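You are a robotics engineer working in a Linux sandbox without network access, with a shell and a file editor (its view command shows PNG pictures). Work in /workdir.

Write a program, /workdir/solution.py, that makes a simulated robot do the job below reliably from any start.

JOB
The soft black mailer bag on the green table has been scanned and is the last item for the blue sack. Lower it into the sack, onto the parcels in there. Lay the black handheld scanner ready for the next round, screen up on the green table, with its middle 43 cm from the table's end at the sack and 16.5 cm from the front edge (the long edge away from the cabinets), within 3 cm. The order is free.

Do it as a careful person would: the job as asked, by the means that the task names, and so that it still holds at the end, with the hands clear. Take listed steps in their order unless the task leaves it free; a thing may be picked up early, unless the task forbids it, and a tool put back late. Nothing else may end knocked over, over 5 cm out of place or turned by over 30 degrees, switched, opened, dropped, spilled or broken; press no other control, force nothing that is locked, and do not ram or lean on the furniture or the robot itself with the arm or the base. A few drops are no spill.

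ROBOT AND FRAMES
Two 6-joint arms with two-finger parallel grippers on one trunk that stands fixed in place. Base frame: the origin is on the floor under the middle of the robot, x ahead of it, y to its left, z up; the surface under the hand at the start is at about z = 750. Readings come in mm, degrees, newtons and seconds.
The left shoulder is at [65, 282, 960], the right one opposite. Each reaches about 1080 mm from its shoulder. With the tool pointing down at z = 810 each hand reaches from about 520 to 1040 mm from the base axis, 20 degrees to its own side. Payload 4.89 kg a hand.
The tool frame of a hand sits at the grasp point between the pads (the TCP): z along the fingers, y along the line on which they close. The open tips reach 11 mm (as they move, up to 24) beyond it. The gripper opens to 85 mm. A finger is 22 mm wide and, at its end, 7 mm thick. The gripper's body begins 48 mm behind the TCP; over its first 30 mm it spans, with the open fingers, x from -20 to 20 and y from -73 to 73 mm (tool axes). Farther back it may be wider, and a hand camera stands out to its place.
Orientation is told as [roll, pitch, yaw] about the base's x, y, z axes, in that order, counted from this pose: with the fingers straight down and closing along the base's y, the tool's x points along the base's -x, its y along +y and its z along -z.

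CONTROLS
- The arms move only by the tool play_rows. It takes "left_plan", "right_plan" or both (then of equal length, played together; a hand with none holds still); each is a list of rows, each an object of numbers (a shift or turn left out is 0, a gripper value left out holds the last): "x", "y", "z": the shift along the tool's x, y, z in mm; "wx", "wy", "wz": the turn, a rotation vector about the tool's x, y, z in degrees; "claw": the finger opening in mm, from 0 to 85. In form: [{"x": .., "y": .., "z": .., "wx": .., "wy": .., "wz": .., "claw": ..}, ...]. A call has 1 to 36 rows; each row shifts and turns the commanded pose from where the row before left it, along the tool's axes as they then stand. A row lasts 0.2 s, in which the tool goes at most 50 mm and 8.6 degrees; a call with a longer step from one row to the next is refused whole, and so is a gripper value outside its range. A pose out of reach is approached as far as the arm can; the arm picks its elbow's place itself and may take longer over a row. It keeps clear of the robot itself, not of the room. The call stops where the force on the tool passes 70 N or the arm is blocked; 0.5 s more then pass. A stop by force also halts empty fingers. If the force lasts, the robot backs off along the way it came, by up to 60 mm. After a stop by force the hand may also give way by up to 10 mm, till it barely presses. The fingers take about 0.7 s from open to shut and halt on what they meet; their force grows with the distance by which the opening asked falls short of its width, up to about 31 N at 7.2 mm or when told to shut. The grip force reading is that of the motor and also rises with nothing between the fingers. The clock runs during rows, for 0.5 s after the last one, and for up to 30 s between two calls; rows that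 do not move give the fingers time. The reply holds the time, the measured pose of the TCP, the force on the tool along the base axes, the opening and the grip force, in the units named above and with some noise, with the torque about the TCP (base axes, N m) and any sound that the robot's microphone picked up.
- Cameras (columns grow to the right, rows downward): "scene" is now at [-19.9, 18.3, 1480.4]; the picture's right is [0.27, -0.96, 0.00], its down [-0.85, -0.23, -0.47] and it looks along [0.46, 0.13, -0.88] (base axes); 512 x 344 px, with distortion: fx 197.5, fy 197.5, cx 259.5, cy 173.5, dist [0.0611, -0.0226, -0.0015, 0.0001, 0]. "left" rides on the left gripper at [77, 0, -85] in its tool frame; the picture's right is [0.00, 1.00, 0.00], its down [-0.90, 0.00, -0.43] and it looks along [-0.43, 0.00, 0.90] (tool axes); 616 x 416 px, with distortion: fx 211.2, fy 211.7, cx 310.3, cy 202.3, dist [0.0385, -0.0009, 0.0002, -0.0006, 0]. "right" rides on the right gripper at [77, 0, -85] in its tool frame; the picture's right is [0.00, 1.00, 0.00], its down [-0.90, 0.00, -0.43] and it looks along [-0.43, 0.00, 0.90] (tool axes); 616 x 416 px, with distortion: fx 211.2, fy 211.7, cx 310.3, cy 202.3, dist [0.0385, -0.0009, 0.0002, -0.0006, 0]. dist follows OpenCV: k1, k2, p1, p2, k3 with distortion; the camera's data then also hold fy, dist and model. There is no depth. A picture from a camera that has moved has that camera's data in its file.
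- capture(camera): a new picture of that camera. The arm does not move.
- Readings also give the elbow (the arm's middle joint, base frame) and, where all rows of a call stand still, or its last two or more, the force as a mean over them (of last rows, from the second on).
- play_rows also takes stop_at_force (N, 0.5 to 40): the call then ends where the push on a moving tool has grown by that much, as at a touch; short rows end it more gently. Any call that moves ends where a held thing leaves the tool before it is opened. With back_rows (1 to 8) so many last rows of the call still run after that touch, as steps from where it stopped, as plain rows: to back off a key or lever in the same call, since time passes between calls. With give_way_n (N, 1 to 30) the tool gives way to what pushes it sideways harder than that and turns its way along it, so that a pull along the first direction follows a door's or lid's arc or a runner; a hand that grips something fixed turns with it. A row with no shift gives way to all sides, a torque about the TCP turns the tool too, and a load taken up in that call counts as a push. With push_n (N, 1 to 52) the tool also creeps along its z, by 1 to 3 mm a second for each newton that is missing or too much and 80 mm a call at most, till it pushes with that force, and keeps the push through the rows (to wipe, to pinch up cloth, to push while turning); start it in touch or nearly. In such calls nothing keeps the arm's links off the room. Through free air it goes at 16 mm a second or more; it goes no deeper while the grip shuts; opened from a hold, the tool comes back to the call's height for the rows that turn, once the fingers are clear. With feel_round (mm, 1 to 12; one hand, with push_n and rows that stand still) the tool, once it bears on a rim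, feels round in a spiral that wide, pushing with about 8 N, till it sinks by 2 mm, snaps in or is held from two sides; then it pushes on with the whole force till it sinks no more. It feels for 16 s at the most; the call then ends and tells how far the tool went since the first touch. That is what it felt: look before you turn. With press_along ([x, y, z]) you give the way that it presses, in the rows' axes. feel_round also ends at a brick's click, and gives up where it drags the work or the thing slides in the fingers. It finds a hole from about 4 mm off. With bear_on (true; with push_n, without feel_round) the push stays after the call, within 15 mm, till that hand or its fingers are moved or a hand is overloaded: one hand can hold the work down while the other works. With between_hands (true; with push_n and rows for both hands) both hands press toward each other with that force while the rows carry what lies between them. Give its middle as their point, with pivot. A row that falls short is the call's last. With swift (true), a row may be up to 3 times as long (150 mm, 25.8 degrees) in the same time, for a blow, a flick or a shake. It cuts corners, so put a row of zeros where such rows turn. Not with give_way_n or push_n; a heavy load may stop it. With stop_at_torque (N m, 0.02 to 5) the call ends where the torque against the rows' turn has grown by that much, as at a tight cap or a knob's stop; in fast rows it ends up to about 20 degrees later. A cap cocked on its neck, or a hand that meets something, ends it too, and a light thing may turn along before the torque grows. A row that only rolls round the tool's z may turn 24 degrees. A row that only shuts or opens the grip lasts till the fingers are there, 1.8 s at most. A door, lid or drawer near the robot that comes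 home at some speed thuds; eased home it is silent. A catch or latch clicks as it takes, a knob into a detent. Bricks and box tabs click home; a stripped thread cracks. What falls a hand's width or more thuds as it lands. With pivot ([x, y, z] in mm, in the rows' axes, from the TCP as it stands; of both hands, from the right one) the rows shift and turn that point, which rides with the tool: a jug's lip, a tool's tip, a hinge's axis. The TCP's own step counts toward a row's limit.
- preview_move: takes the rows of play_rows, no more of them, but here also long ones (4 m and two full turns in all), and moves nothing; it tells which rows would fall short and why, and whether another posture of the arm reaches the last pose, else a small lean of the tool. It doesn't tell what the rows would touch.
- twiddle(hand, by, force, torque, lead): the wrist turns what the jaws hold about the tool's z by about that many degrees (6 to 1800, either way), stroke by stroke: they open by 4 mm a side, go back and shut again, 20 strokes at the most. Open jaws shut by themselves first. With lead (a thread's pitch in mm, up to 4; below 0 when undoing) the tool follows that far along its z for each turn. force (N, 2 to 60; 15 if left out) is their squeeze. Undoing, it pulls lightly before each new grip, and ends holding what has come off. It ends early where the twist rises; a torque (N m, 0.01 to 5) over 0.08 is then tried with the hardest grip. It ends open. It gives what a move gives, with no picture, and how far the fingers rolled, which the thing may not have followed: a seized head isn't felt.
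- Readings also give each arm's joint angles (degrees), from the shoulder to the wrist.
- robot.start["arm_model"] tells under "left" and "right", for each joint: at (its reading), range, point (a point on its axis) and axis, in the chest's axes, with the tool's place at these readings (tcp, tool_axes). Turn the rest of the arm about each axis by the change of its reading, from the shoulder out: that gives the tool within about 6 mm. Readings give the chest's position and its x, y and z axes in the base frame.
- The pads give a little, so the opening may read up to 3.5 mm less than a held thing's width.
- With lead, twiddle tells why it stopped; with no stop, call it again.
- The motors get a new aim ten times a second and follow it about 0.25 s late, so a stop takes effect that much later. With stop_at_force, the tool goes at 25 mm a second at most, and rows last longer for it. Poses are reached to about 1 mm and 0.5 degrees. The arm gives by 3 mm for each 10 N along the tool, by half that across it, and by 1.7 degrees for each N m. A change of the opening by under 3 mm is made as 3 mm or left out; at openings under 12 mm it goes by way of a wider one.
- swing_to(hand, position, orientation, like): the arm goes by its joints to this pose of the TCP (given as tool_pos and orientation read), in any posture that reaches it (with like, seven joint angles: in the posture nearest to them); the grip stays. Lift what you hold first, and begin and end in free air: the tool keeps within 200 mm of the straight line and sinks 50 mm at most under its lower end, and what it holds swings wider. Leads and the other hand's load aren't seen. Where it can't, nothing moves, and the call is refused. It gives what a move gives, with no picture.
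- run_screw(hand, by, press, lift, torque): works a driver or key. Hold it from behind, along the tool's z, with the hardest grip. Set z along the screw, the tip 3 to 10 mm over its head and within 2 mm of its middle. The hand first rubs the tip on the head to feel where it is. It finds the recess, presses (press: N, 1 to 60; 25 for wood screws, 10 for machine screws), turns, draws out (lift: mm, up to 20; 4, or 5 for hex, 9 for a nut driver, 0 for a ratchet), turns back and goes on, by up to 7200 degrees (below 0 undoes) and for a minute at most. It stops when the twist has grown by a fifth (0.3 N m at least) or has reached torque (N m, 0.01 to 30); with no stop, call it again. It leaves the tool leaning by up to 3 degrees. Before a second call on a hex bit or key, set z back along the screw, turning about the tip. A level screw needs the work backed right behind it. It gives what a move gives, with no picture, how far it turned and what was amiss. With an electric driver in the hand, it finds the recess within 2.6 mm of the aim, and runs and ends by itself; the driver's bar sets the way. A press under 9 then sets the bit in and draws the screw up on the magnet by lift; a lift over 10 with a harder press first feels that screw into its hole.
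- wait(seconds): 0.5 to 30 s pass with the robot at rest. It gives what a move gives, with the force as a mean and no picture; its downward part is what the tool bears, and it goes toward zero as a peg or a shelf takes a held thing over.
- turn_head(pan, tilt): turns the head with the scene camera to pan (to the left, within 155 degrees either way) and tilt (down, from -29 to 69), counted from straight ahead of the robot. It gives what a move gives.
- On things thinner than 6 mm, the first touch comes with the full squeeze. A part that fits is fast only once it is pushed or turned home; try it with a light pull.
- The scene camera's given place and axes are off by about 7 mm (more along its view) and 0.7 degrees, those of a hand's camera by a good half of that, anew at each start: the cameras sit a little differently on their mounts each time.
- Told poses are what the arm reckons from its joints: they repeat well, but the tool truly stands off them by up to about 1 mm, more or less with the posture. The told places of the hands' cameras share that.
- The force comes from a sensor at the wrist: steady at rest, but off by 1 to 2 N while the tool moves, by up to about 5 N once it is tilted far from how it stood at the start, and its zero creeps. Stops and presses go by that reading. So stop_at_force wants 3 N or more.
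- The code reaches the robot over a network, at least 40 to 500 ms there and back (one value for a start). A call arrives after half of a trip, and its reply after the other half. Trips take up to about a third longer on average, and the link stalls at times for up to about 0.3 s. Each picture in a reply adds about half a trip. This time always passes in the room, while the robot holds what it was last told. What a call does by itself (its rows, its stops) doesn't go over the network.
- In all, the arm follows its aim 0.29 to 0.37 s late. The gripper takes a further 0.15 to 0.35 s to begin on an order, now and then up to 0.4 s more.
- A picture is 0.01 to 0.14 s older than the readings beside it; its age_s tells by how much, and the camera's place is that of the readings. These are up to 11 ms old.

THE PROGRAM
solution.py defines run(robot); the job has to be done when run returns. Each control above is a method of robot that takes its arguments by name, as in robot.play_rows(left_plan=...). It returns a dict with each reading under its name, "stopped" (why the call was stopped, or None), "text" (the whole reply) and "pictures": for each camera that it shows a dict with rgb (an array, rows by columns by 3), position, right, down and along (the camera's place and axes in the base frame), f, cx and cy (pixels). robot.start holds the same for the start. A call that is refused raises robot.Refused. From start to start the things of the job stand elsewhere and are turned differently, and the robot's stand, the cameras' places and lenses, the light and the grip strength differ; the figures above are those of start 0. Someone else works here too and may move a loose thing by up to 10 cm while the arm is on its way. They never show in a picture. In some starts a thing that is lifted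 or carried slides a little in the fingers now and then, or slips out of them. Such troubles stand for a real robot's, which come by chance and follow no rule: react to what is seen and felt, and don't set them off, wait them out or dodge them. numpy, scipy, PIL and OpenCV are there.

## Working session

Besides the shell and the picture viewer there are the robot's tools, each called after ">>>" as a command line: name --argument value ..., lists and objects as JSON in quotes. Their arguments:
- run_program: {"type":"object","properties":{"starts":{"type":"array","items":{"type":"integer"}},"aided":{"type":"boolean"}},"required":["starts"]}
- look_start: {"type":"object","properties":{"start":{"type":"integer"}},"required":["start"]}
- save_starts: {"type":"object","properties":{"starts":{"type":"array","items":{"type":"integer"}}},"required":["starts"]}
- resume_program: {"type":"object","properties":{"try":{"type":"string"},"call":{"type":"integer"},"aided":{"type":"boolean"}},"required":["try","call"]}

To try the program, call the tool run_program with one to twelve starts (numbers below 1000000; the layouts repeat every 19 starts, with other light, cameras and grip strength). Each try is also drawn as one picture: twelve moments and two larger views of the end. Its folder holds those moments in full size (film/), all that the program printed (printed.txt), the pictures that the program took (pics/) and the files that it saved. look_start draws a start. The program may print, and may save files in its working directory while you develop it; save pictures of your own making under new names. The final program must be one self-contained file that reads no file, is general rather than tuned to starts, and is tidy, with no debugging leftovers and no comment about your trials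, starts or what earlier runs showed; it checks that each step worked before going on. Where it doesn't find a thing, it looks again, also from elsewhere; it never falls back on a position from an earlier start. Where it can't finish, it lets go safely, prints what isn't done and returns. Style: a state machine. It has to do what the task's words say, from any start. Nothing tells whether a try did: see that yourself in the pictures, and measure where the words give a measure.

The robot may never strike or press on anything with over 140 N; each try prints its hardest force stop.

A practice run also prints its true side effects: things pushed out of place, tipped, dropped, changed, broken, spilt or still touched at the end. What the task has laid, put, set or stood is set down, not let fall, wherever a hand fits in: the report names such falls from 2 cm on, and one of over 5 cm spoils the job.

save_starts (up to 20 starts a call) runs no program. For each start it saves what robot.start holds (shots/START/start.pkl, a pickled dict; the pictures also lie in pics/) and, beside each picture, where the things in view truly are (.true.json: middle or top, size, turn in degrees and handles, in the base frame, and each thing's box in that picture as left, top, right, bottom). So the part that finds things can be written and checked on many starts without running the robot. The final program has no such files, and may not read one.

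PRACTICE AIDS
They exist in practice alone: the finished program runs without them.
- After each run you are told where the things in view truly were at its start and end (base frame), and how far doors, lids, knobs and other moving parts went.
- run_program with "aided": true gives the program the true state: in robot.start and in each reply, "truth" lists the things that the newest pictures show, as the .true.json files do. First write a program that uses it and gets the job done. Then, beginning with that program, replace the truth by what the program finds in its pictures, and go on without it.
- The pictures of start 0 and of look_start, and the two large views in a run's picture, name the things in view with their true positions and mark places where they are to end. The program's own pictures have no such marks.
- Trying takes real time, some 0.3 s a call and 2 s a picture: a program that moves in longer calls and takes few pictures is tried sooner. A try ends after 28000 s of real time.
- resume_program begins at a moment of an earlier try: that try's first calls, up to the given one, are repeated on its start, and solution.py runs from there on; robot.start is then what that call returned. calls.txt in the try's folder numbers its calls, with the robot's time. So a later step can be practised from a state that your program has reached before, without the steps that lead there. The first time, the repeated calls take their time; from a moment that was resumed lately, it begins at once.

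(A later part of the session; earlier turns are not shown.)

```bash
cd /workdir && wc -l src/*.py && cat src/a_head.py src/b_table.py
```

```text
  207 src/a_head.py
   64 src/b_table.py
   82 src/c_mailer.py
   75 src/d_sack.py
   70 src/e_scanner.py
  112 src/f_hand.py
  253 src/g_job.py
  863 total
"""Lower the mailer bag into the sack, then lay the scanner at its place on the table.

Lengths are in mm and angles in degrees, in the base frame unless said otherwise.
"""
import itertools
from collections import Counter
from contextlib import suppress

import cv2
import numpy as np
from scipy import ndimage
from scipy.optimize import least_squares
from scipy.spatial.transform import Rotation

UP = np.array([0.0, 0.0, 1.0])
TABLE_Z = 750.0
SACK_Z, PILE_Z = 540.0, 230.0
GOAL_FROM_END, GOAL_FROM_FRONT = 430.0, 165.0

MAILER = np.array([192.0, 152.0, 33.0])
MAILER_SEAM, SEAM_DROOP, BULGE = np.array([215.0, 150.0, 0.0]), 4.0, 4.0
SCANNER = np.array([160.0, 80.0, 21.0])
SCREEN, SCREEN_OFFSET = np.array([102.0, 59.5]), 3.0

MOST_VISITS = 10
CLEAR_Z = 1000.0
RIGHT_SHOULDER = np.array([65.0, -282.0, 960.0])
PARK = {"left": np.array([620.0, 400.0, 1100.0]), "right": np.array([560.0, -330.0, 1100.0])}
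OVER_PILE = np.array([[-97.0, -78.0, 470.0], [-97.0, 42.0, 470.0], [-37.0, -18.0, 470.0]])
MAILER_BITE, MAILER_GAP, SCANNER_GAP = 24.0, 26.0, 70.0
LAY_YAW = 92.0
SCANNER_GRIP_Z, SCANNER_GRIP_BEHIND, CARRY_HEIGHT = TABLE_Z + 20, 25.0, 30.0
LEANS, MOST_CARRY_LEAN = (0, 8, 16, 25, 35, 45), 20
LOOKS_BACK = (130, 55, 25)

OPEN = 85.0
TOOL_DOWN = np.diag([-1.0, 1.0, -1.0])
CAMERA_IN_TOOL = np.array([77.0, 0.0, -85.0])
CAMERA_SHIFTS = np.arange(-14, 14.1, 0.5)
# Boxes (x, y and z range in the tool frame) that cover one half of the open gripper.
GRIPPER_BOXES = (((-12, 12), (41, 52), (-30, 13)),
                 ((-19, 19), (30, 66), (-52, -25)),
                 ((-21, 21), (20, 76), (-88, -40)),
                 ((-39, 39), (0, 42), (-95, -60)))


# ---------------------------------------------------------------- geometry

def unit(v):
    v = np.asarray(v, float)
    return v / np.linalg.norm(v)


def heading(degrees):
    return np.array([np.cos(np.radians(degrees)), np.sin(np.radians(degrees)), 0.0])


def bearing(v):
    return np.degrees(np.arctan2(v[1], v[0]))


def at_height(point, z):
    return np.array([point[0], point[1], z], float)


def axes_from(z, y):
    """Tool axes (as columns) with the fingers along z, closing as nearly along y as can be."""
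    z = unit(z)
    y = unit(y - z * np.dot(y, z))
    return np.column_stack([np.cross(y, z), y, z])


def leaning(way, lean):
    """The way of fingers that point down and lean towards way, and the way square to it that rises."""
    sine, cosine = np.sin(np.radians(lean)), np.cos(np.radians(lean))
    return sine * way - cosine * UP, cosine * way + sine * UP


def axes_of(roll_pitch_yaw):
    return Rotation.from_euler("xyz", roll_pitch_yaw, degrees=True).as_matrix() @ TOOL_DOWN


def grid(centre, half_x, half_y, step, yaw=0.0):
    """Points of a level grid round centre, indexed [along heading(yaw), across it]."""
    a, b = (np.arange(-round(h / step), round(h / step) + 1) * step for h in (half_x, half_y))
    return centre + a[:, None, None] * heading(yaw) + b[None, :, None] * heading(yaw + 90)


def disc(radius):
    return cv2.getStructuringElement(cv2.MORPH_ELLIPSE, (2 * radius + 1, 2 * radius + 1))


def opened(mask, radius):
    return cv2.morphologyEx(mask.astype(np.uint8), cv2.MORPH_OPEN, disc(radius)) > 0


def closed(mask, radius):
    return cv2.morphologyEx(mask.astype(np.uint8), cv2.MORPH_CLOSE, disc(radius)) > 0


def blobs(mask, least):
    """The connected parts of a mask that have at least so many cells, largest first."""
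    labels, _ = ndimage.label(mask)
    sizes = np.bincount(labels.ravel())[1:]
    return [labels == k + 1 for k in np.argsort(-sizes) if sizes[k] >= least]


def rectangle(points):
    """Middle, yaw of the long side, length and width of the least rectangle round level points."""
    middle, (a, b), angle = cv2.minAreaRect(points[:, :2].astype(np.float32))
    return at_height(middle, points[0, 2]), angle if a >= b else angle + 90, max(a, b), min(a, b)


# ---------------------------------------------------------------- pictures

class View:
    """A picture with its camera. Colours are logarithms, so that exposure drops out."""

    def __init__(self, picture, tool=None):
        self.origin = np.array(picture["position"], float)
        self.axes = np.array([picture["right"], picture["down"], picture["along"]], float)
        self.focal = np.array([picture["f"], picture.get("fy", picture["f"])], float)
        self.centre = np.array([picture["cx"], picture["cy"]], float)
        self.dist = np.array(picture.get("dist", np.zeros(5)), float)
        self.tool = tool
        self.rgb = np.asarray(picture["rgb"], np.float32)
        logs = np.log(cv2.GaussianBlur(self.rgb, (0, 0), 0.8) + 4)
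        self.light = logs[..., 1]
        self.yellow = logs[..., 1] - logs[..., 2]
        self.green = logs[..., 1] - logs[..., 0]
        self.seen = ~self.gripper_mask() if tool else np.ones(self.light.shape, bool)
        self.table_colour = self.colour_of_table()

    def project(self, points):
        q = (np.asarray(points, float) - self.origin) @ self.axes.T
        x, y = np.moveaxis(np.clip(q[..., :2] / np.maximum(q[..., 2:], 1e-3), -2.2, 2.2), -1, 0)
        k1, k2, p1, p2, k3 = self.dist
        r2 = x * x + y * y
        bounded = np.minimum(r2, 3.4)
        radial = 1 + bounded * (k1 + bounded * (k2 + bounded * k3))
        u = x * radial + 2 * p1 * x * y + p2 * (r2 + 2 * x * x)
        v = y * radial + p1 * (r2 + 2 * y * y) + 2 * p2 * x * y
        return np.where(q[..., 2:] > 1, np.stack([u, v], -1) * self.focal + self.centre, -999.0)

    def on_plane(self, pixels, z):
        """Where the rays of these pixels (column, row) meet the level plane at height z."""
        matrix = np.array([[self.focal[0], 0, self.centre[0]], [0, self.focal[1], self.centre[1]], [0, 0, 1]])
        flat = cv2.undistortPoints(np.ascontiguousarray(pixels, float).reshape(-1, 1, 2), matrix, self.dist)[:, 0]
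        rays = np.column_stack([flat, np.ones(len(flat))]) @ self.axes
        return self.origin + rays * ((z - self.origin[2]) / np.minimum(rays[:, 2:], -1e-3))

    def sample(self, image, points, outside=0.0):
        """The image's values where these points show."""
        pixels = self.project(points)
        return ndimage.map_coordinates(np.asarray(image, np.float32), [pixels[..., 1], pixels[..., 0]],
                                       order=1, cval=outside)

    def shows(self, mask, points):
        return self.sample(mask, points) > 0.5

    def gripper_mask(self):
        position, axes = self.tool
        mask = np.zeros(self.light.shape, np.uint8)
        for box, side in itertools.product(GRIPPER_BOXES, (1, -1)):
            corners = np.array(list(itertools.product(*box))) * [1, side, 1]
            pixels = self.project(position + corners @ axes.T)
            cv2.fillConvexPoly(mask, cv2.convexHull(pixels[pixels[:, 0] > -999].astype(np.int32)), 1)
        return cv2.dilate(mask, disc(9)) > 0

    def pad_clarity(self):
        """How clearly the open fingertips' inner edges show at each of CAMERA_SHIFTS beside their told place."""
        position, axes = self.tool
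        x, y = np.meshgrid(np.arange(-13.0, 3.0), CAMERA_SHIFTS, indexing="ij")

        def light_at(across):
            return self.sample(self.light, position + np.stack([x, y + across, 0 * x + 11], -1) @ axes.T)

        def edge(across):
            return np.clip(light_at(across - np.sign(across)) - light_at(across + np.sign(across)), 0, None).mean(0)

        return np.max([np.sqrt(edge(half) * edge(-half)) for half in np.arange(39, 46.1, 0.5)], axis=0)

    def colour_of_table(self):
        """Median colour of the greenish pixels on the work surface ahead of the robot."""
        greenish = (self.seen & (self.yellow > 0.08) & (self.yellow < 0.42) & (self.green > -0.05)
                    & (self.green < 0.2) & (self.light > np.log(55)))
        points = grid(np.array([700.0, -150.0, TABLE_Z]), 330, 330, 10)
        points = points[self.shows(greenish, points)]
        channels = (self.light, self.yellow, self.green)
        if len(points) < 60:
            return [np.median(c[self.seen]) for c in channels]
        return [np.median(self.sample(c, points)) for c in channels]

    def bare(self, slack=0.11):
        """Pixels that have the table top's colour."""
        light, yellow, green = self.table_colour
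        return (self.seen & (self.light > light - 0.8) & (self.yellow > yellow - slack)
                & (self.yellow < yellow + 0.17) & (self.green > green - 0.08) & (self.green < green + 0.12))

    def black(self):
        darkness = self.table_colour[0] - self.light
        return (darkness > np.where(self.yellow > 0.4, 1.35, 0.85)) & (self.yellow > -0.35)

    def blue(self):
        return self.seen & (self.yellow < -0.33) & (self.green > 0.25)


# ---------------------------------------------------------------- finding the table

class Table:
    """The table top, told by the corner of its front edge and its end at the sack."""

    def __init__(self, corner, yaw):
        self.corner, self.yaw = corner, yaw
        self.inward, self.lengthwise = heading(yaw), heading(yaw - 90)

    def point(self, from_front, from_end, height=0.0):
        return self.corner + from_front * self.inward + from_end * self.lengthwise + height * UP

    def margin(self, points):
        """How far the points lie inside the front edge and the end."""
        offset = points - self.corner
        return np.minimum(offset @ self.inward, offset @ self.lengthwise)


def edge_maps(view, points, step, gap):
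    """How much each point of a grid looks like the table's front edge and like its end.

    The floor before the table is green too, but paler, so the front edge is held to the table's own hue.
    """
    layers = np.array([view.sample(c, points) for c in (0.35 * view.light, view.yellow, view.green)])
    seen, bare = view.shows(view.seen, points), view.sample(view.bare(0.2), points)
    shift, maps = max(1, round(gap / step)), []
    for across, way, paler in ((0, 1, 0.12), (1, -1, 0.26)):
        def inside(a, steps=shift):
            return np.roll(a, -way * steps, across - 2)
        smooth = ndimage.uniform_filter1d(layers, round(30 / step), axis=2 - across)
        jump = inside(smooth) - inside(smooth, -shift)
        jump[1] *= np.where(jump[1] > 0, 1.0, 0.3)
        contrast = np.linalg.norm(jump, axis=0)
        top = bare * np.clip((smooth[1] - view.table_colour[1] + paler) / 0.06, 0, 1)
        known = inside(seen) & inside(seen, -shift)
        maps.append((contrast / (contrast + 0.1) * inside(top, 2 * shift) * known, known))
    return maps


def fit_table(views, guess, span, step, yaws, gap):
    """The best table corner within span of the guess, and the weaker edge's clarity (0 to 1)."""
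    run, best = round(500 / step), (None, 0.0)
    for yaw in yaws:
        middle = guess + 250 * (heading(yaw) - heading(yaw + 90))
        points = grid(middle, span + 265, span + 265, step, yaw)
        maps = np.sum([edge_maps(v, points, step, gap) for v in views], axis=0).astype(float)
        front = ndimage.uniform_filter1d(maps[0], run, axis=2, origin=(run - 1) // 2, mode="constant")
        end = ndimage.uniform_filter1d(maps[1], run, axis=1, origin=-(run // 2), mode="constant")
        front, end = (m[0] / np.maximum(m[1], 0.5) for m in (front, end))
        score = np.sqrt(np.maximum(front * end, 0)) * (np.abs(points - guess).max(axis=-1) <= span)
        cell = np.unravel_index(score.argmax(), score.shape)
        if score[cell] > best[1]:
            best = Table(points[cell], yaw), score[cell]
    return best


def rough_table(view):
    return fit_table([view], np.array([400.0, 200.0, TABLE_Z]), 300, 6, np.arange(-24, 25, 2), 9)


def exact_table(views, rough):
    return fit_table(views, rough.corner, 60, 2.5, rough.yaw + np.arange(-4, 4.1, 0.5), 5)
```

```bash
cd /workdir && cat src/c_mailer.py src/d_sack.py src/e_scanner.py
```

```text
# ---------------------------------------------------------------- finding the mailer

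class Mailer:
    """The mailer as a pillow: its middle, and its long, short and upward axes as columns."""

    SIGNS = np.array([[1, 1, 0], [-1, 1, 0], [-1, -1, 0], [1, -1, 0]])
    PER_SIDE = 14

    def __init__(self, middle, axes):
        self.middle, self.axes = middle, axes

    def corners(self, size=MAILER):
        return self.middle + (self.SIGNS * size / 2) @ self.axes.T

    def seam(self):
        """Points along the seam that runs round the bag, and the seam's direction at each."""
        corners = self.corners(MAILER_SEAM) - SEAM_DROOP * self.axes[:, 2]
        sides = np.roll(corners, -1, axis=0) - corners
        share = np.linspace(0.12, 0.88, self.PER_SIDE)[:, None]
        return (np.vstack([c + share * s for c, s in zip(corners, sides)]),
                np.repeat(sides, self.PER_SIDE, axis=0))

    def moved(self, change):
        """Shifted by change[:3] and turned by change[3:], in mm at 100 mm from the middle."""
        return Mailer(self.middle + change[:3], Rotation.from_rotvec(change[3:] / 100).as_matrix() @ self.axes)


class Outline:
    """The black shapes in a view, as each pixel's distance from their border (below 0 inside)."""

    def __init__(self, view):
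        self.view = view
        self.mask = opened(ndimage.binary_fill_holes(closed(view.black() & view.seen, 3)), 2)
        self.distance = ndimage.distance_transform_edt(~self.mask) - ndimage.distance_transform_edt(self.mask)
        self.seen = ndimage.binary_erosion(view.seen, iterations=4)

    def misfit(self, mailer):
        """How far (mm) the mailer's contour lies outside the black shape, along its seam."""
        points, along = mailer.seam()
        ray = points - self.view.origin
        outward = np.cross(ray, along)
        slant = (outward / np.linalg.norm(outward, axis=1, keepdims=True)) @ mailer.axes[:, 2]
        mm_per_pixel = ray @ self.view.axes[2] / self.view.focal[0]
        return self.view.sample(self.distance, points) * mm_per_pixel + BULGE * np.maximum(slant, 0)


def guess_mailer(outlines, table):
    """A level first guess: the height at which the views' black shapes overlap as a mailer would."""
    best, step = (None, 0.6), 5
    for height in range(15, 220, 10):
        points = grid(table.point(350, 300, height), 400, 400, step, table.yaw)
        seen = np.array([o.view.shows(o.view.seen, points) for o in outlines])
        black = np.array([o.view.shows(o.mask, points) for o in outlines])
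        agreed = (black.sum(0) >= 2) & (black | ~seen).all(0) & (table.margin(points) > -70)
        for blob in blobs(opened(agreed, 4), 0.4 * MAILER[0] * MAILER[1] / step ** 2):
            middle, yaw, length, width = rectangle(points[blob])
            fill = blob.sum() * step ** 2 / max(length, MAILER_SEAM[0]) / max(width, MAILER_SEAM[1])
            if fill > best[1]:
                best = Mailer(middle, np.column_stack([heading(yaw), heading(yaw + 90), UP])), fill
    return best[0]


def fit_mailer(outlines, mailer):
    """The nearly level pose that fits the outlines best, and the share of the seam that lies on them."""
    for tolerance in (10.0, 5.0):
        seen = [o.view.shows(o.seen, mailer.seam()[0]) for o in outlines]

        def misfits(change):
            return np.concatenate([o.misfit(mailer.moved(change))[s] for o, s in zip(outlines, seen)])

        def residuals(change):
            return np.r_[tolerance * np.arctan(misfits(change) / tolerance), 3 * change[3:5]]

        def slopes(change):
            return np.column_stack([residuals(change + d) - residuals(change - d) for d in 0.5 * np.eye(6)])

        change = least_squares(residuals, np.zeros(6), slopes, x_scale=10.0, max_nfev=25).x
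        close = np.abs(misfits(change)) < 9
        mailer = mailer.moved(change)
    return mailer, close.mean() if len(close) > 24 else 0.0


# ---------------------------------------------------------------- finding the sack and the parcels in it

def pixels_of(mask):
    return np.argwhere(mask)[:, ::-1]


def find_sack(view, table):
    """Rough middle of the largest blue thing of a sack's size beyond the table's end."""
    for blob in blobs(opened(view.blue(), 2), 600):
        points = view.on_plane(pixels_of(blob)[::3], SACK_Z)
        middle, (_, _, length, width) = np.median(points, axis=0), rectangle(points)
        if 100 < (table.corner - middle) @ table.lengthwise < 700 and width > 250 and length < 1300:
            return middle
    return None


def find_pile(view, near):
    """Middle of the parcels that show against the sack's blue within a sack's radius of near."""
    step = 4
    points = grid(at_height(near, PILE_Z), 320, 320, step)
    plain = view.shows(view.seen & (view.yellow > -0.05), points)
    walls = closed(view.shows(view.yellow < -0.3, points), 2)
    for blob in blobs(opened(closed(plain, 10), 3), (150 / step) ** 2):
        middle, _, length, _ = rectangle(points[blob])
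        hull = cv2.fillConvexPoly(np.zeros(blob.shape, np.uint8), cv2.convexHull(pixels_of(blob)), 1)
        ring = (cv2.dilate(hull, disc(14)) > 0) & ~(cv2.dilate(hull, disc(8)) > 0)
        if length < 520 and walls[ring].mean() > 0.6:
            return middle
    return None


def height_map(views, middle, step=4):
    """Points on the pile's top round middle, by matching the views, and which of them are sure."""
    heights = np.arange(80.0, 480.0, 6)
    flat = grid(at_height(middle, 0), 200, 200, step)
    costs = []
    for z in heights:
        layers = np.array([v.sample(v.light, flat + z * UP, np.nan) for v in views])
        known = np.isfinite(layers).all(0)
        layers = np.nan_to_num(layers)
        weight = np.maximum(ndimage.gaussian_filter(known * 1.0, 3), 1e-3)
        detail = known * (layers - ndimage.gaussian_filter(layers * known, (0, 3, 3)) / weight)
        clash = ndimage.gaussian_filter(detail.var(0), 2.5)
        texture = ndimage.gaussian_filter((detail ** 2).mean(0), 2.5)
        costs.append(np.where(known, (clash + 1e-4) / (texture + 1e-4), 1.0))
    costs = np.array(costs)
    points = flat + heights[costs.argmin(0)][..., None] * UP
    return points, costs.min(0) < 0.5


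def find_bed(views, middle):
    """Middle of the most even place of the mailer's size on the parcels near the pile's middle, or None."""
    points, sure = height_map(views, middle)
    sure &= np.mean([v.sample(v.yellow, points) for v in views], axis=0) > -0.45
    frame = np.column_stack([heading(LAY_YAW), heading(LAY_YAW + 90)])
    best = None, 0.35
    for centre in grid(middle, 120, 120, 6).reshape(-1, 3):
        offset = (points - centre) @ frame
        bed = (np.abs(offset) < 0.53 * MAILER[:2]).all(axis=-1)
        if sure[bed].mean() < 0.4:
            continue
        z = points[bed & sure][:, 2]
        terms = np.column_stack([np.ones(len(z)), offset[bed & sure]])
        plane = np.array([np.median(z), 0, 0])
        for tolerance in (35, 20, 12):
            weight = 1 / (1 + ((z - terms @ plane) / tolerance) ** 4)
            plane = np.linalg.lstsq(terms * weight[:, None], z * weight, rcond=None)[0]
        above = z - terms @ plane
        evenness = (np.exp(-(above / 15) ** 2).sum() - np.sum(above > 25)) / max(bed.sum(), 1900)
        score = evenness - (np.linalg.norm((centre - middle)[:2]) / 400) ** 2
        if score > best[1] and np.linalg.norm(plane[1:]) < 0.45:
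            best = at_height(centre, plane[0]), score
    return best[0]


# ---------------------------------------------------------------- finding the scanner

class Scanner:
    """The scanner lying screen up: its middle on the table, and the way from its key to its top."""

    def __init__(self, middle, yaw):
        self.middle, self.yaw = at_height(middle, TABLE_Z), yaw

    def covers(self, points, margin):
        offset = (points - self.middle) @ np.column_stack([heading(self.yaw), heading(self.yaw + 90)])
        return (np.abs(offset) < SCANNER[:2] / 2 + margin).all(axis=-1)

    def grip(self, lean, turn, back):
        """The pose of a hand that grips it across, leaning lengthwise, drawn back along its fingers."""
        fingers, rising = leaning(heading(self.yaw + turn), lean)
        point = at_height(self.middle - SCANNER_GRIP_BEHIND * heading(self.yaw), SCANNER_GRIP_Z)
        return point - back * (fingers + 0.15 * (back > 100) * rising), axes_from(fingers, np.cross(fingers, rising))


def find_scanner(view, table):
    """A lit screen of the scanner's size in a black case on the table, or None."""
    top = TABLE_Z + SCANNER[2]
    level = np.exp(view.table_colour[0])
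    red, _, blue = np.moveaxis(view.rgb, -1, 0)
    azure = view.seen & (blue > min(1.1 * level, 200)) & (blue - red > 35) & (view.green > 0.12)
    best = None, 0.55
    for blob in blobs(opened(closed(azure, 2), 1), 40)[:12]:
        near = np.median(view.on_plane(pixels_of(blob), top), axis=0)
        if table.margin(near) < 0 or np.linalg.norm(near - view.origin) > 1500:
            continue
        points = grid(near, 120, 120, 1)
        glow = view.sample(blue, points)
        lit = opened(closed(glow > 0.6 * np.median(blue[blob]), 1), 2)
        for screen in blobs(lit, 0.6 * SCREEN.prod()):
            middle, yaw, length, width = rectangle(points[screen])
            if np.abs(np.array([length, width]) / SCREEN - 1).max() > 0.22:
                continue
            face = grid(middle, 70, 36, 2, yaw)
            case = ~(np.abs(grid(np.zeros(3), 70, 36, 2)[..., :2]) < SCREEN / 2 + 3).all(axis=-1)
            score = np.mean(view.sample(blue, face)[case] < 0.5 * np.median(blue[blob]))
            keys = [view.sample(red - blue, grid(middle - way * 58 * heading(yaw), 8, 10, 1, yaw)).mean()
                    for way in (1, -1)]
            if score > best[1] and abs(keys[0] - keys[1]) > 6:
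                yaw += 0 if keys[0] > keys[1] else 180
                best = Scanner(middle - SCREEN_OFFSET * heading(yaw), yaw), score
    return best[0]


def plan_route(views, table, scanner, goal):
    """The way point by which the scanner gets to goal over bare table, and the least room on that way."""
    step = 5
    middle = table.point(350, 330)
    points = grid(middle, 450, 450, step, table.yaw)
    bare = np.any([v.shows(v.bare(), points) for v in views], axis=0) | scanner.covers(points, 25)
    room = step * ndimage.distance_transform_edt(closed(bare, 2) & (table.margin(points) > 0))

    vias = points[::4, ::4][room[::4, ::4] > 60]
    if not len(vias):
        return None, 0.0
    share = np.linspace(0, 1, 30)[:, None, None]
    ends = np.array([scanner.middle, goal])[:, None, None]
    ways = ends + share * (vias - ends)
    cells = (ways - points[0, 0]) @ np.column_stack([heading(table.yaw), heading(table.yaw + 90)]) / step
    rooms = ndimage.map_coordinates(room, np.moveaxis(cells, -1, 0), order=1)
    toll = 1 + (np.maximum(150 - rooms, 0) / 30) ** 2
    best = (toll.mean(axis=1) * np.linalg.norm(vias - ends[:, 0], axis=-1)).sum(axis=0).argmin()
    under_way = np.linalg.norm(ways[:, :, best] - scanner.middle, axis=-1) > 100
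    return vias[best], rooms[:, :, best][under_way].min(initial=150.0)
```

```bash
cd /workdir && cat src/f_hand.py src/g_job.py
```

```text
# ---------------------------------------------------------------- the hands

class Halted(Exception):
    """A move was stopped, fell short or lost what the hand held."""


class Hand:
    """One arm with its gripper and its camera. A pose is a position and the tool's axes."""

    def __init__(self, robot, readings, side):
        self.robot, self.readings, self.side = robot, readings, side
        self.posture = readings[side + "_joint angles"]
        self.clarity = np.zeros(len(CAMERA_SHIFTS))
        self.gripping, self.trail = False, []

    @property
    def position(self):
        return np.array(self.readings[self.side + "_tool_pos"], float)

    @property
    def axes(self):
        return axes_of(self.readings[self.side + "_orientation"])

    @property
    def gap(self):
        return self.readings[self.side + "_finger_gap"]

    def rows(self, poses, step, turn):
        """Rows that lead straight from pose to pose, at most step mm and turn degrees each."""
        rows, position, axes = [], self.position, self.axes
        for goal, goal_axes in poses:
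            shift, rotation = goal - position, Rotation.from_matrix(axes.T @ goal_axes).as_rotvec(degrees=True)
            count = int(max(np.linalg.norm(shift) / step, np.linalg.norm(rotation) / turn)) + 1
            for _ in range(count):
                values = np.r_[axes.T @ shift, rotation] / count
                rows.append(dict(zip(("x", "y", "z", "wx", "wy", "wz"), values.tolist())))
                axes = axes @ Rotation.from_rotvec(rotation / count, degrees=True).as_matrix()
            position = goal
        return rows

    def play(self, rows, **options):
        reply = self.robot.play_rows(**{self.side + "_plan": rows}, **options)
        self.readings.update(reply)
        return reply["stopped"]

    def reaches(self, poses):
        reply = self.robot.preview_move(**{self.side + "_plan": self.rows(poses, 2000, 200)})
        return "fall short" not in reply["text"]

    def move(self, position, axes=None, step=45, touch=None):
        """Go straight to a pose. With touch (N), stop at that push, and tell whether there was one."""
        axes = self.axes if axes is None else axes
        rows = self.rows([(position, axes)], step, 8)
        self.trail.append((self.position, self.axes))
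        for first in range(0, len(rows), 36):
            stopped = self.play(rows[first:first + 36], **({"stop_at_force": touch} if touch else {}))
            if stopped and "as much as was asked" in stopped:
                return True
            if stopped:
                raise Halted(stopped)
        askew = np.degrees(Rotation.from_matrix(self.axes.T @ axes).magnitude())
        if np.linalg.norm(self.position - position) > 20 or askew > 8:
            raise Halted(f"the {self.side} hand fell short")
        return False

    def rise_to(self, z, step=45):
        if self.position[2] < z:
            self.move(at_height(self.position, z), step=step)

    def park(self):
        place = PARK[self.side]
        if self.reaches([(place, TOOL_DOWN)]):
            self.move(place, TOOL_DOWN)
        else:
            self.readings.update(self.robot.swing_to(hand=self.side, position=place.tolist(),
                                                     orientation=[0, 0, 0], like=self.posture))

    def open(self, gap=OPEN):
        self.play([{"claw": gap}])
        self.gripping = False

    def shut(self):
        self.play([{"claw": 0}])
        self.gripping, self.trail = True, []

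    def holds(self, thickness):
        return self.gripping and abs(self.gap - thickness) < 14

    def put_back(self):
        """Retrace the way since the grip, down to where the held thing was taken from."""
        trail, self.trail = self.trail, []
        for pose in reversed(trail):
            with suppress(Halted):
                self.move(*pose, step=20, touch=8 if pose is trail[0] else None)

    def view(self):
        """A new picture, with the camera's place corrected by where the fingertips show in it."""
        reply = self.robot.capture(camera=self.side)
        self.readings.update(reply)
        view = View(reply["pictures"][self.side], (self.position, self.axes))
        if self.gap > OPEN - 3:
            self.clarity += view.pad_clarity()
        if self.clarity.any():
            view.origin -= CAMERA_SHIFTS[self.clarity.argmax()] * self.axes[:, 1]
        return view

    def look_from(self, place, pitch=5, roll=0):
        axes = axes_of([roll, pitch, 0])
        self.move(place - axes @ CAMERA_IN_TOOL, axes)
        return self.view()


# ---------------------------------------------------------------- the job

class Job:
    """The state machine. Each state is a method that returns the next one, or None at the end."""

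    def __init__(self, robot):
        self.robot, self.readings = robot, dict(robot.start)
        self.left, self.right = (Hand(robot, self.readings, side) for side in ("left", "right"))
        self.parts = [("the mailer is not on the parcels in the sack", self.inspect_sack),
                      ("the scanner is not at its place", self.find_scanner)]
        self.aim, self.restart = "the table was not found, so nothing was moved", self.survey
        self.undone, self.visits, self.visit = [], Counter(), 0
        self.overview = self.table = self.pile = self.bed = self.bare_bed = None
        self.mailer = self.watched = self.scanner = self.route = self.scanner_grip = None

    def run(self):
        state = self.survey
        while state:
            self.visit = self.visits[state.__name__]
            self.visits[state.__name__] += 1
            if self.visit >= MOST_VISITS:
                state = self.give_up
            try:
                state = state()
            except (Halted, self.robot.Refused) as trouble:
                print(f"{state.__name__}: {trouble}")
                state = self.recover
        print("Not done: " + "; ".join(self.undone) if self.undone else "Done.")

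    def elsewhere(self):
        """A shift of the viewpoint that is new at each visit of a state."""
        return 70 * heading(100 * self.visit) if self.visit else np.zeros(3)

    def look_round(self):
        """A picture of the head camera, with both hands out of its way."""
        self.left.park()
        self.right.park()
        self.robot.turn_head(pan=5 + self.elsewhere()[1] / 3, tilt=52 + self.elsewhere()[0] / 10)
        return View(self.robot.capture(camera="scene")["pictures"]["scene"])

    def look_along_edges(self, table):
        """Pictures from above the table's front edge and from above its corner at the sack."""
        return [self.right.look_from(table.point(145, 445, 450) + self.elsewhere()),
                self.left.look_from(table.point(125, 65, 450) + self.elsewhere())]

    # -- the course of the job

    def survey(self):
        self.overview = self.look_round()
        rough, clarity = rough_table(self.overview)
        if clarity < 0.4:
            return self.survey
        table, clarity = exact_table(self.look_along_edges(rough), rough)
        if clarity < 0.35:
            return self.survey
        self.table = table
        return self.next_part

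    def next_part(self):
        if not (self.parts and self.table):
            return None
        self.aim, self.restart = self.parts.pop(0)
        self.visits.clear()
        return self.restart

    def recover(self):
        self.free_hands()
        return self.restart

    def give_up(self):
        self.undone.append(self.aim)
        self.free_hands()
        return self.next_part

    def free_hands(self):
        """Put back what a hand still holds, then open the fingers and draw them clear."""
        for hand, thickness in ((self.left, MAILER_GAP), (self.right, SCANNER_GAP)):
            with suppress(self.robot.Refused):
                if hand.holds(thickness):
                    hand.put_back()
                hand.open()
                with suppress(Halted):
                    if hand.position[2] < CLEAR_Z - 60:
                        hand.move(hand.position - 80 * hand.axes[:, 2], step=15)
                with suppress(Halted):
                    hand.rise_to(CLEAR_Z, step=25)
                with suppress(Halted):
                    hand.park()

    # -- the mailer

    def inspect_sack(self):
        sack = find_sack(self.look_round() if self.visit else self.overview, self.table)
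        if sack is None:
            return self.inspect_sack
        self.pile = find_pile(self.left.look_from(at_height(sack, 1000) + self.elsewhere() / 2), sack)
        if self.pile is None:
            return self.inspect_sack
        views = [self.left.look_from(self.pile + place + self.elsewhere() / 5) for place in OVER_PILE]
        self.left.rise_to(CLEAR_Z - 50)
        self.bed = find_bed(views, self.pile)
        if self.bed is None:
            return self.inspect_sack
        self.bare_bed = views[-1]
        self.restart = self.find_mailer
        return self.find_mailer

    def find_mailer(self):
        outlines = [Outline(view) for view in self.look_along_edges(self.table)]
        guess = guess_mailer(outlines, self.table)
        if guess is None:
            return self.find_mailer
        beside = self.left.look_from(at_height(guess.middle, 1130) + [60, 170, 0], pitch=10, roll=-10)
        self.mailer, share = fit_mailer(outlines + [Outline(beside)], guess)
        self.watched = outlines[0]
        return self.grip_mailer if share > 0.6 else self.find_mailer

    def mailer_stayed(self):
        """Whether the right hand's camera still shows the mailer's outline where it was found."""
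        change = Outline(self.right.view()).misfit(self.mailer) - self.watched.misfit(self.mailer)
        return np.mean(np.abs(change) < 6) > 0.65

    def grip_mailer(self):
        """Pinch the overhanging corner nearest to the sack, from the side."""
        corner = min(self.mailer.corners(), key=lambda c: c @ self.table.lengthwise)
        inward = unit(at_height(self.mailer.middle - corner, 0))
        level = axes_from(inward, UP)
        self.left.move(corner - 150 * inward + 130 * UP, axes_from(*leaning(inward, 45)))
        if not self.mailer_stayed():
            return self.recover
        self.left.move(corner - 50 * inward, level)
        if not self.mailer_stayed():
            return self.recover
        self.left.move(corner + MAILER_BITE * inward, level, touch=5)
        self.left.shut()
        if self.left.holds(MAILER_GAP):
            self.left.move(self.left.position + 55 * UP, level, step=15)
        return self.carry_mailer if self.left.holds(MAILER_GAP) else self.recover

    def over_bed(self, along, height, tilt):
        """The pose of a hand so far along the way of laying from the bed and so high, tilted along that way."""
        way = heading(LAY_YAW)
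        return self.bed + along * way + height * UP, axes_from(*leaning(way, tilt))

    def carry_mailer(self):
        """Draw it level off the table, let it hang over the sack, turn its top to the way of laying, lower it."""
        inward = unit(at_height(self.left.axes[:, 2], 0))
        self.left.move(self.left.position - 300 * inward, step=25)
        for yaw in (bearing(inward), 180, LAY_YAW):
            self.left.move(at_height(self.bed, 900), axes_from(-UP, heading(yaw)), step=25)
        self.restart = self.check_mailer
        self.left.move(*self.over_bed(-10, 440, 15), step=25)
        self.left.move(*self.over_bed(-15, 240, 35), step=15)
        return self.lay_mailer if self.left.holds(MAILER_GAP) else self.recover

    def lay_mailer(self):
        """Touch down with the far corner, draw back till the bag lies, then slide the fingers off it."""
        hand, pose = self.left, self.over_bed
        if not hand.move(*pose(-15, 130, 35), touch=3):
            raise Halted("the mailer met nothing in the sack")
        touch = hand.position[2] - self.bed[2]
        hand.move(*pose(-45, touch - 40, 33), step=8)
        hand.move(*pose(-80, touch - 100, 24), step=8)
        hand.open(60)
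        hand.move(*pose(-98, touch - 165, 10), step=8, touch=4)
        low = hand.position[2] - self.bed[2]
        hand.open()
        hand.move(*pose(-115, low + 5, 8), step=8)
        hand.move(*pose(-115, low + 90, 5), step=15)
        hand.move(*pose(-50, touch + 100, 0), step=25)
        return self.check_mailer

    def check_mailer(self):
        """The glossy mailer mirrors the sack, so the bed turns blue where it lies."""
        points = grid(self.bed + MAILER[2] * UP, 60, 60, 5)
        before = self.bare_bed.sample(self.bare_bed.yellow, points)
        for place in OVER_PILE[::-1]:
            view = self.left.look_from(self.pile + place)
            laid = np.mean(before - view.sample(view.yellow, points) > 0.25) > 0.4
            if laid:
                break
        self.left.rise_to(CLEAR_Z - 50)
        self.left.park()
        self.restart = self.find_mailer
        return self.next_part if laid else self.find_mailer

    # -- the scanner

    def find_scanner(self):
        views = [self.right.look_from(self.table.point(200, 400, 450) + self.elsewhere()),
                 self.right.look_from(self.table.point(325, 280, 450) + self.elsewhere(), pitch=-15)]
        self.scanner = find_scanner(views[1], self.table) or find_scanner(views[0], self.table)
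        if self.scanner is None:
            return self.find_scanner
        goal = self.table.point(GOAL_FROM_FRONT, GOAL_FROM_END)
        via, room = plan_route(views, self.table, self.scanner, goal)
        self.route = [via, goal]
        return self.plan_grip if room > 60 else self.find_scanner

    def plan_grip(self):
        """Choose the most upright grip on the scanner that leaves reach to spare, or else the flattest."""
        outward = unit(at_height(self.scanner.middle - RIGHT_SHOULDER, 0))
        for lean, turn in itertools.product(LEANS, (0, 180)):
            spare = (15 if lean < LEANS[-1] else -10) * outward
            poses = [self.scanner.grip(lean, turn, back) for back in LOOKS_BACK + (0,)]
            if self.right.reaches([(position + spare, axes) for position, axes in poses]):
                self.scanner_grip = lean, turn
                return self.grip_scanner
        return self.find_scanner

    def grip_scanner(self):
        """Come down in stages, aiming anew at each, and grip it by its sides below the side keys."""
        for back in LOOKS_BACK:
            self.right.move(*self.scanner.grip(*self.scanner_grip, back))
            seen = find_scanner(self.right.view(), self.table)
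            if seen is None and back == LOOKS_BACK[-1]:
                break
            if seen is None or np.linalg.norm(seen.middle - self.scanner.middle) > 30:
                return self.recover
            self.scanner = seen
        self.right.move(*self.scanner.grip(*self.scanner_grip, LOOKS_BACK[-1]))
        if self.right.move(*self.scanner.grip(*self.scanner_grip, 0), touch=5):
            return self.recover
        self.right.shut()
        return self.carry_scanner if self.right.holds(SCANNER_GAP) else self.recover

    def carry_scanner(self):
        """Carry it low over bare table. From a steep lean it goes halfway, to be gripped anew there."""
        offset, axes = self.right.position - self.scanner.middle + CARRY_HEIGHT * UP, self.right.axes
        route = [self.scanner.middle] + self.route
        if self.scanner_grip[0] > MOST_CARRY_LEAN:
            route = [route[0], route[0] + 0.8 * (route[1] - route[0])]
        for place in route:
            self.right.move(place + offset, axes, step=20)
        return self.set_scanner if self.right.holds(SCANNER_GAP) else self.recover

    def set_scanner(self):
        self.right.move(at_height(self.right.position, SCANNER_GRIP_Z - 8), touch=8)
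        self.right.open()
        self.right.move(self.right.position + 150 * UP, step=20)
        return self.check_scanner

    def check_scanner(self):
        self.scanner = find_scanner(self.right.view(), self.table)
        self.right.rise_to(CLEAR_Z)
        goal = self.table.point(GOAL_FROM_FRONT, GOAL_FROM_END)
        if self.scanner is None or np.linalg.norm(self.scanner.middle - goal) > 12:
            return self.find_scanner
        return self.next_part


def run(robot):
    Job(robot).run()
```

```bash
cd /workdir && cat dev/e15.py dev/wrap.py dev/score.py && tail -50 solution.py | head -10; ls; ls -d */ | head; ls tries 2>/dev/null | tail -20
```

```text
def run(robot):
    job=Job(robot); L=job.left
    o=np.round((L.position-[562,69,929])/50)*50; o[2]=0
    job.bed=o+np.array(BED); job.pile=o+[827,498,230]; L.gripping=True
    def say(tag):
        rep=robot.capture(camera='left')
        for t in rep['truth']:
            if 'mailer' in t['name']:
                cs=np.array(t['corners'])-o
                print(tag,np.round(L.position-o).astype(int),np.round(job.readings['left_orientation']).astype(int),'F',job.readings['left_contact_force'],'q1',job.readings['left_joint angles'][1],'m',(np.array(t['centre'])-o).astype(int),cs[cs[:,1].argmin()].astype(int),cs[cs[:,1].argmax()].astype(int))
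    job.carry_mailer()
    mv=L.move
    def move(*a,**k):
        r=mv(*a,**k); say(('T' if r else '-')+'%.0f'%np.linalg.norm(L.position-a[0])); return r
    L.move=move; op=L.open
    def opn(*a): op(*a); say('open')
    L.open=opn
    job.lay_mailer(); L.move=mv
    L.look_from(job.pile+OVER_PILE[-1]); print([(t['centre']-o,t['tilt']) for t in robot.capture(camera='left')['truth'] if 'oblong' in t['name']])


import pickle as _pickle
def run(robot):
    job=Job(robot); pics={}; W={}; log=[]; cur=['']
    cap=robot.capture
    class R:
        def __getattr__(s,n): return getattr(robot,n)
        def capture(s,camera):
            rep=cap(camera=camera); tag=cur[0]+'_%d'%sum(k.startswith(cur[0]+'_') for k in pics)
            pics[tag]=(rep['pictures'][camera],rep.get('truth',[]),{k:v for k,v in job.readings.items() if k.endswith(('_pos','orientation','gap','force','torque','time_s'))}); return rep
    job.robot=job.left.robot=job.right.robot=R()
    def wrap(name):
        f=getattr(Job,name)
        def g(self):
            cur[0]=name+str(self.visit); log.append('%s@%d'%(name,self.readings['time_s'])); return f(self)
        g.__name__=name; setattr(Job,name,g)
    for n in 'survey recover give_up inspect_sack find_mailer grip_mailer carry_mailer lay_mailer check_mailer find_scanner plan_grip grip_scanner carry_scanner set_scanner check_scanner drag_mailer'.split():
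        if hasattr(Job,n): wrap(n)
    job.__init__(job.robot)
    try: job.run()
    finally:
        _pickle.dump(pics,open('views.pkl','wb'))
        open('log.txt','w').write(' '.join(log))
        t=job.table
        print(' '.join(x for x in log if x.startswith(('recover','give','find_','drag'))),'| goal',t and t.point(165,430).round()[:2],'bed',None if job.bed is None else job.bed.round(),'grip',job.scanner_grip)
import sys,re,glob,os
# summary of truth from views.pkl (aided runs)
sys.path.insert(0,'/workdir/dev')
from data import *
for d in sorted(glob.glob('/workdir/runs/%s_*'%sys.argv[1])):
    v=V(os.path.basename(d)); W={}
    for t in v:
        for x in v[t][1]: W[x['name']]=x
    o=np.array(W['green table']['top'])-[677,-499,750]
    print(os.path.basename(d),o[:2],'mailer',(np.array(W['black mailer bag']['centre'])-o).astype(int),'oblong tilt',W['small oblong parcel']['tilt'],'scanner err',(np.array(W['handheld scanner']['centre'])-o-[473,-235,760]).astype(int))

    def carry_scanner(self):
        """Carry it low over bare table. From a steep lean it goes halfway, to be gripped anew there."""
        offset, axes = self.right.position - self.scanner.middle + CARRY_HEIGHT * UP, self.right.axes
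        route = [self.scanner.middle] + self.route
        if self.scanner_grip[0] > MOST_CARRY_LEAN:
            route = [route[0], route[0] + 0.8 * (route[1] - route[0])]
        for place in route:
            self.right.move(place + offset, axes, step=20)
        return self.set_scanner if self.right.holds(SCANNER_GAP) else self.recover
dev
pics
runs
shots
solution.py
src
start0
truth.py
dev/
pics/
runs/
shots/
src/
start0/
```

>>> resume_program --try "024_start36" --call 32 --aided true

```text
start 36: the program ran to its end; ended at 89 s after 27 calls; force stops 0; side effects: none; picture: runs/025_start36/film.png
truly, at the start (base frame, mm): black mailer bag middle [469.0, -71.0, 874.0]; blue sack middle [765.0, 426.0, 321.0]; handheld scanner middle [860.0, 13.0, 760.0], turned -37.0 degrees; green table top [627.0, -549.0, 750.0], turned -94.0 degrees; held parcel middle [470.0, -80.0, 804.0], turned -90.0 degrees; tall parcel middle [841.0, -472.0, 843.0], turned -45.0 degrees; long parcel middle [661.0, -583.0, 787.0], turned -52.0 degrees; front scan key middle [825.0, -35.0, 770.0], slid to -0.0 (shut 0.0, open 1.0); orange-taped parcel middle [951.0, -261.0, 765.0], turned -87.0 degrees
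truly, at the end (base frame, mm): black mailer bag middle [665.0, 428.0, 255.0]; blue sack middle [764.0, 427.0, 320.0]; handheld scanner middle [860.0, 13.0, 760.0], turned -37.0 degrees; green table top [627.0, -549.0, 750.0], turned -94.0 degrees; left cabinet left door middle [1034.0, 331.0, 383.0], turned to 4.6 degrees (shut 0.0, open 100.0); small oblong parcel middle [823.0, 379.0, 256.0], turned 0.0 degrees; small upright parcel middle [882.0, 532.0, 253.0], turned -42.0 degrees; held parcel middle [470.0, -80.0, 804.0], turned -90.0 degrees; wide bagged parcel middle [698.0, 425.0, 209.0], turned -90.0 degrees
truly, parts that move: front scan key slides from 0 (shut) to 1 (open) mm: -0 at the start, -0 to -0 on the way, -0 at the end; left cabinet left door turns from 0 (shut) to 100 (open) degrees: 4.6 at the start, 4.6 to 4.6 on the way, 4.6 at the end
T73 [732 462 431] [35  0  2] F [0.0, -1.3, 0.6] q1 83.2 m [728 513 347] [705 447 442] [741 570 266]
-1 [733 433 392] [33  0  2] F [-0.9, -2.7, 2.0] q1 87.9 m [727 498 319] [731 416 399] [720 590 244]
-1 [733 399 331] [25  0  2] F [-0.3, 0.8, 2.5] q1 93.9 m [726 475 279] [731 383 341] [715 589 250]
open [733 398 330] [24  0  2] F [-0.7, -1.1, -1.0] q1 93.8 m [722 483 279] [725 370 328] [710 597 245]
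T20 [734 385 285] [14  0  2] F [-2.5, -1.6, 2.0] q1 98.3 m [716 477 256] [726 357 271] [702 596 251]
open [734 385 284] [13  0  2] F [-0.2, -0.6, 0.5] q1 98.3 m [716 478 255] [732 355 260] [698 597 250]
-0 [735 363 290] [8 0 2] F [-0.6, 0.8, -0.5] q1 97.0 m [715 478 255] [731 355 260] [697 597 249]
-1 [735 363 376] [5 0 2] F [-0.3, -0.1, -0.3] q1 85.1 m [715 478 255] [731 355 260] [697 597 249]
-1 [732 428 531] [0 0 2] F [-0.6, -0.8, 0.0] q1 64.3 m [715 478 255] [731 355 260] [697 597 249]
[(array([873., 429., 256.]), 38)]
```

```bash
cd /workdir && python3 dev/score.py 024; for d in runs/024_*; do echo $d; tail -3 $d/printed.txt; done; cat runs/025_start36/printed.txt | head -3
```

```text
024_start21 [-50.   0.] mailer [710 472 253] oblong tilt 38 scanner err [276  50   0]
024_start22 [-50. -50.] mailer [704 497 251] oblong tilt 38 scanner err [-7 -3  0]
024_start23 [ 0. 50.] mailer [711 494 253] oblong tilt 38 scanner err [-1  3  0]
024_start31 [ 50. -50.] mailer [708 494 252] oblong tilt 38 scanner err [0 8 0]
024_start33 [50. 50.] mailer [728 480 259] oblong tilt 35 scanner err [ 2 -4  0]
024_start36 [-50. -50.] mailer [707 453 252] oblong tilt 38 scanner err [-1 -6  0]
runs/024_start21
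Not done: the scanner is not at its place
find_mailer@27 find_mailer@34 find_mailer@38 find_mailer@42 find_scanner@115 find_scanner@120 find_scanner@124 find_scanner@130 find_scanner@135 find_scanner@139 find_scanner@145 find_scanner@150 find_scanner@155 find_scanner@160 give_up@165 | goal [ 320. -248.] bed [675. 475. 240.] grip None
runs/024_start22
Done.
find_mailer@24 find_scanner@98 | goal [ 417. -285.] bed [681. 438. 246.] grip (0, 0)
runs/024_start23
Done.
find_mailer@27 find_scanner@103 find_scanner@142 | goal [ 472. -183.] bed [733. 540. 242.] grip (0, 0)
runs/024_start31
carry_scanner: stopped in row 12 (right hand): the held thing left the tool; the commanded pose is now the measured one
Done.
find_mailer@24 find_scanner@94 recover@116 find_scanner@129 | goal [ 523. -276.] bed [782. 439. 247.] grip (0, 0)
runs/024_start33
carry_scanner: stopped in row 1 (right hand): the held thing left the tool; the commanded pose is now the measured one
Done.
find_mailer@28 find_scanner@103 recover@124 find_scanner@138 | goal [ 524. -189.] bed [789. 530. 240.] grip (0, 0)
runs/024_start36
Done.
find_mailer@23 find_scanner@93 | goal [ 424. -290.] bed [681. 428. 228.] grip (0, 0)
T73 [732 462 431] [35  0  2] F [0.0, -1.3, 0.6] q1 83.2 m [728 513 347] [705 447 442] [741 570 266]
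-1 [733 433 392] [33  0  2] F [-0.9, -2.7, 2.0] q1 87.9 m [727 498 319] [731 416 399] [720 590 244]
-1 [733 399 331] [25  0  2] F [-0.3, 0.8, 2.5] q1 93.9 m [726 475 279] [731 383 341] [715 589 250]
```

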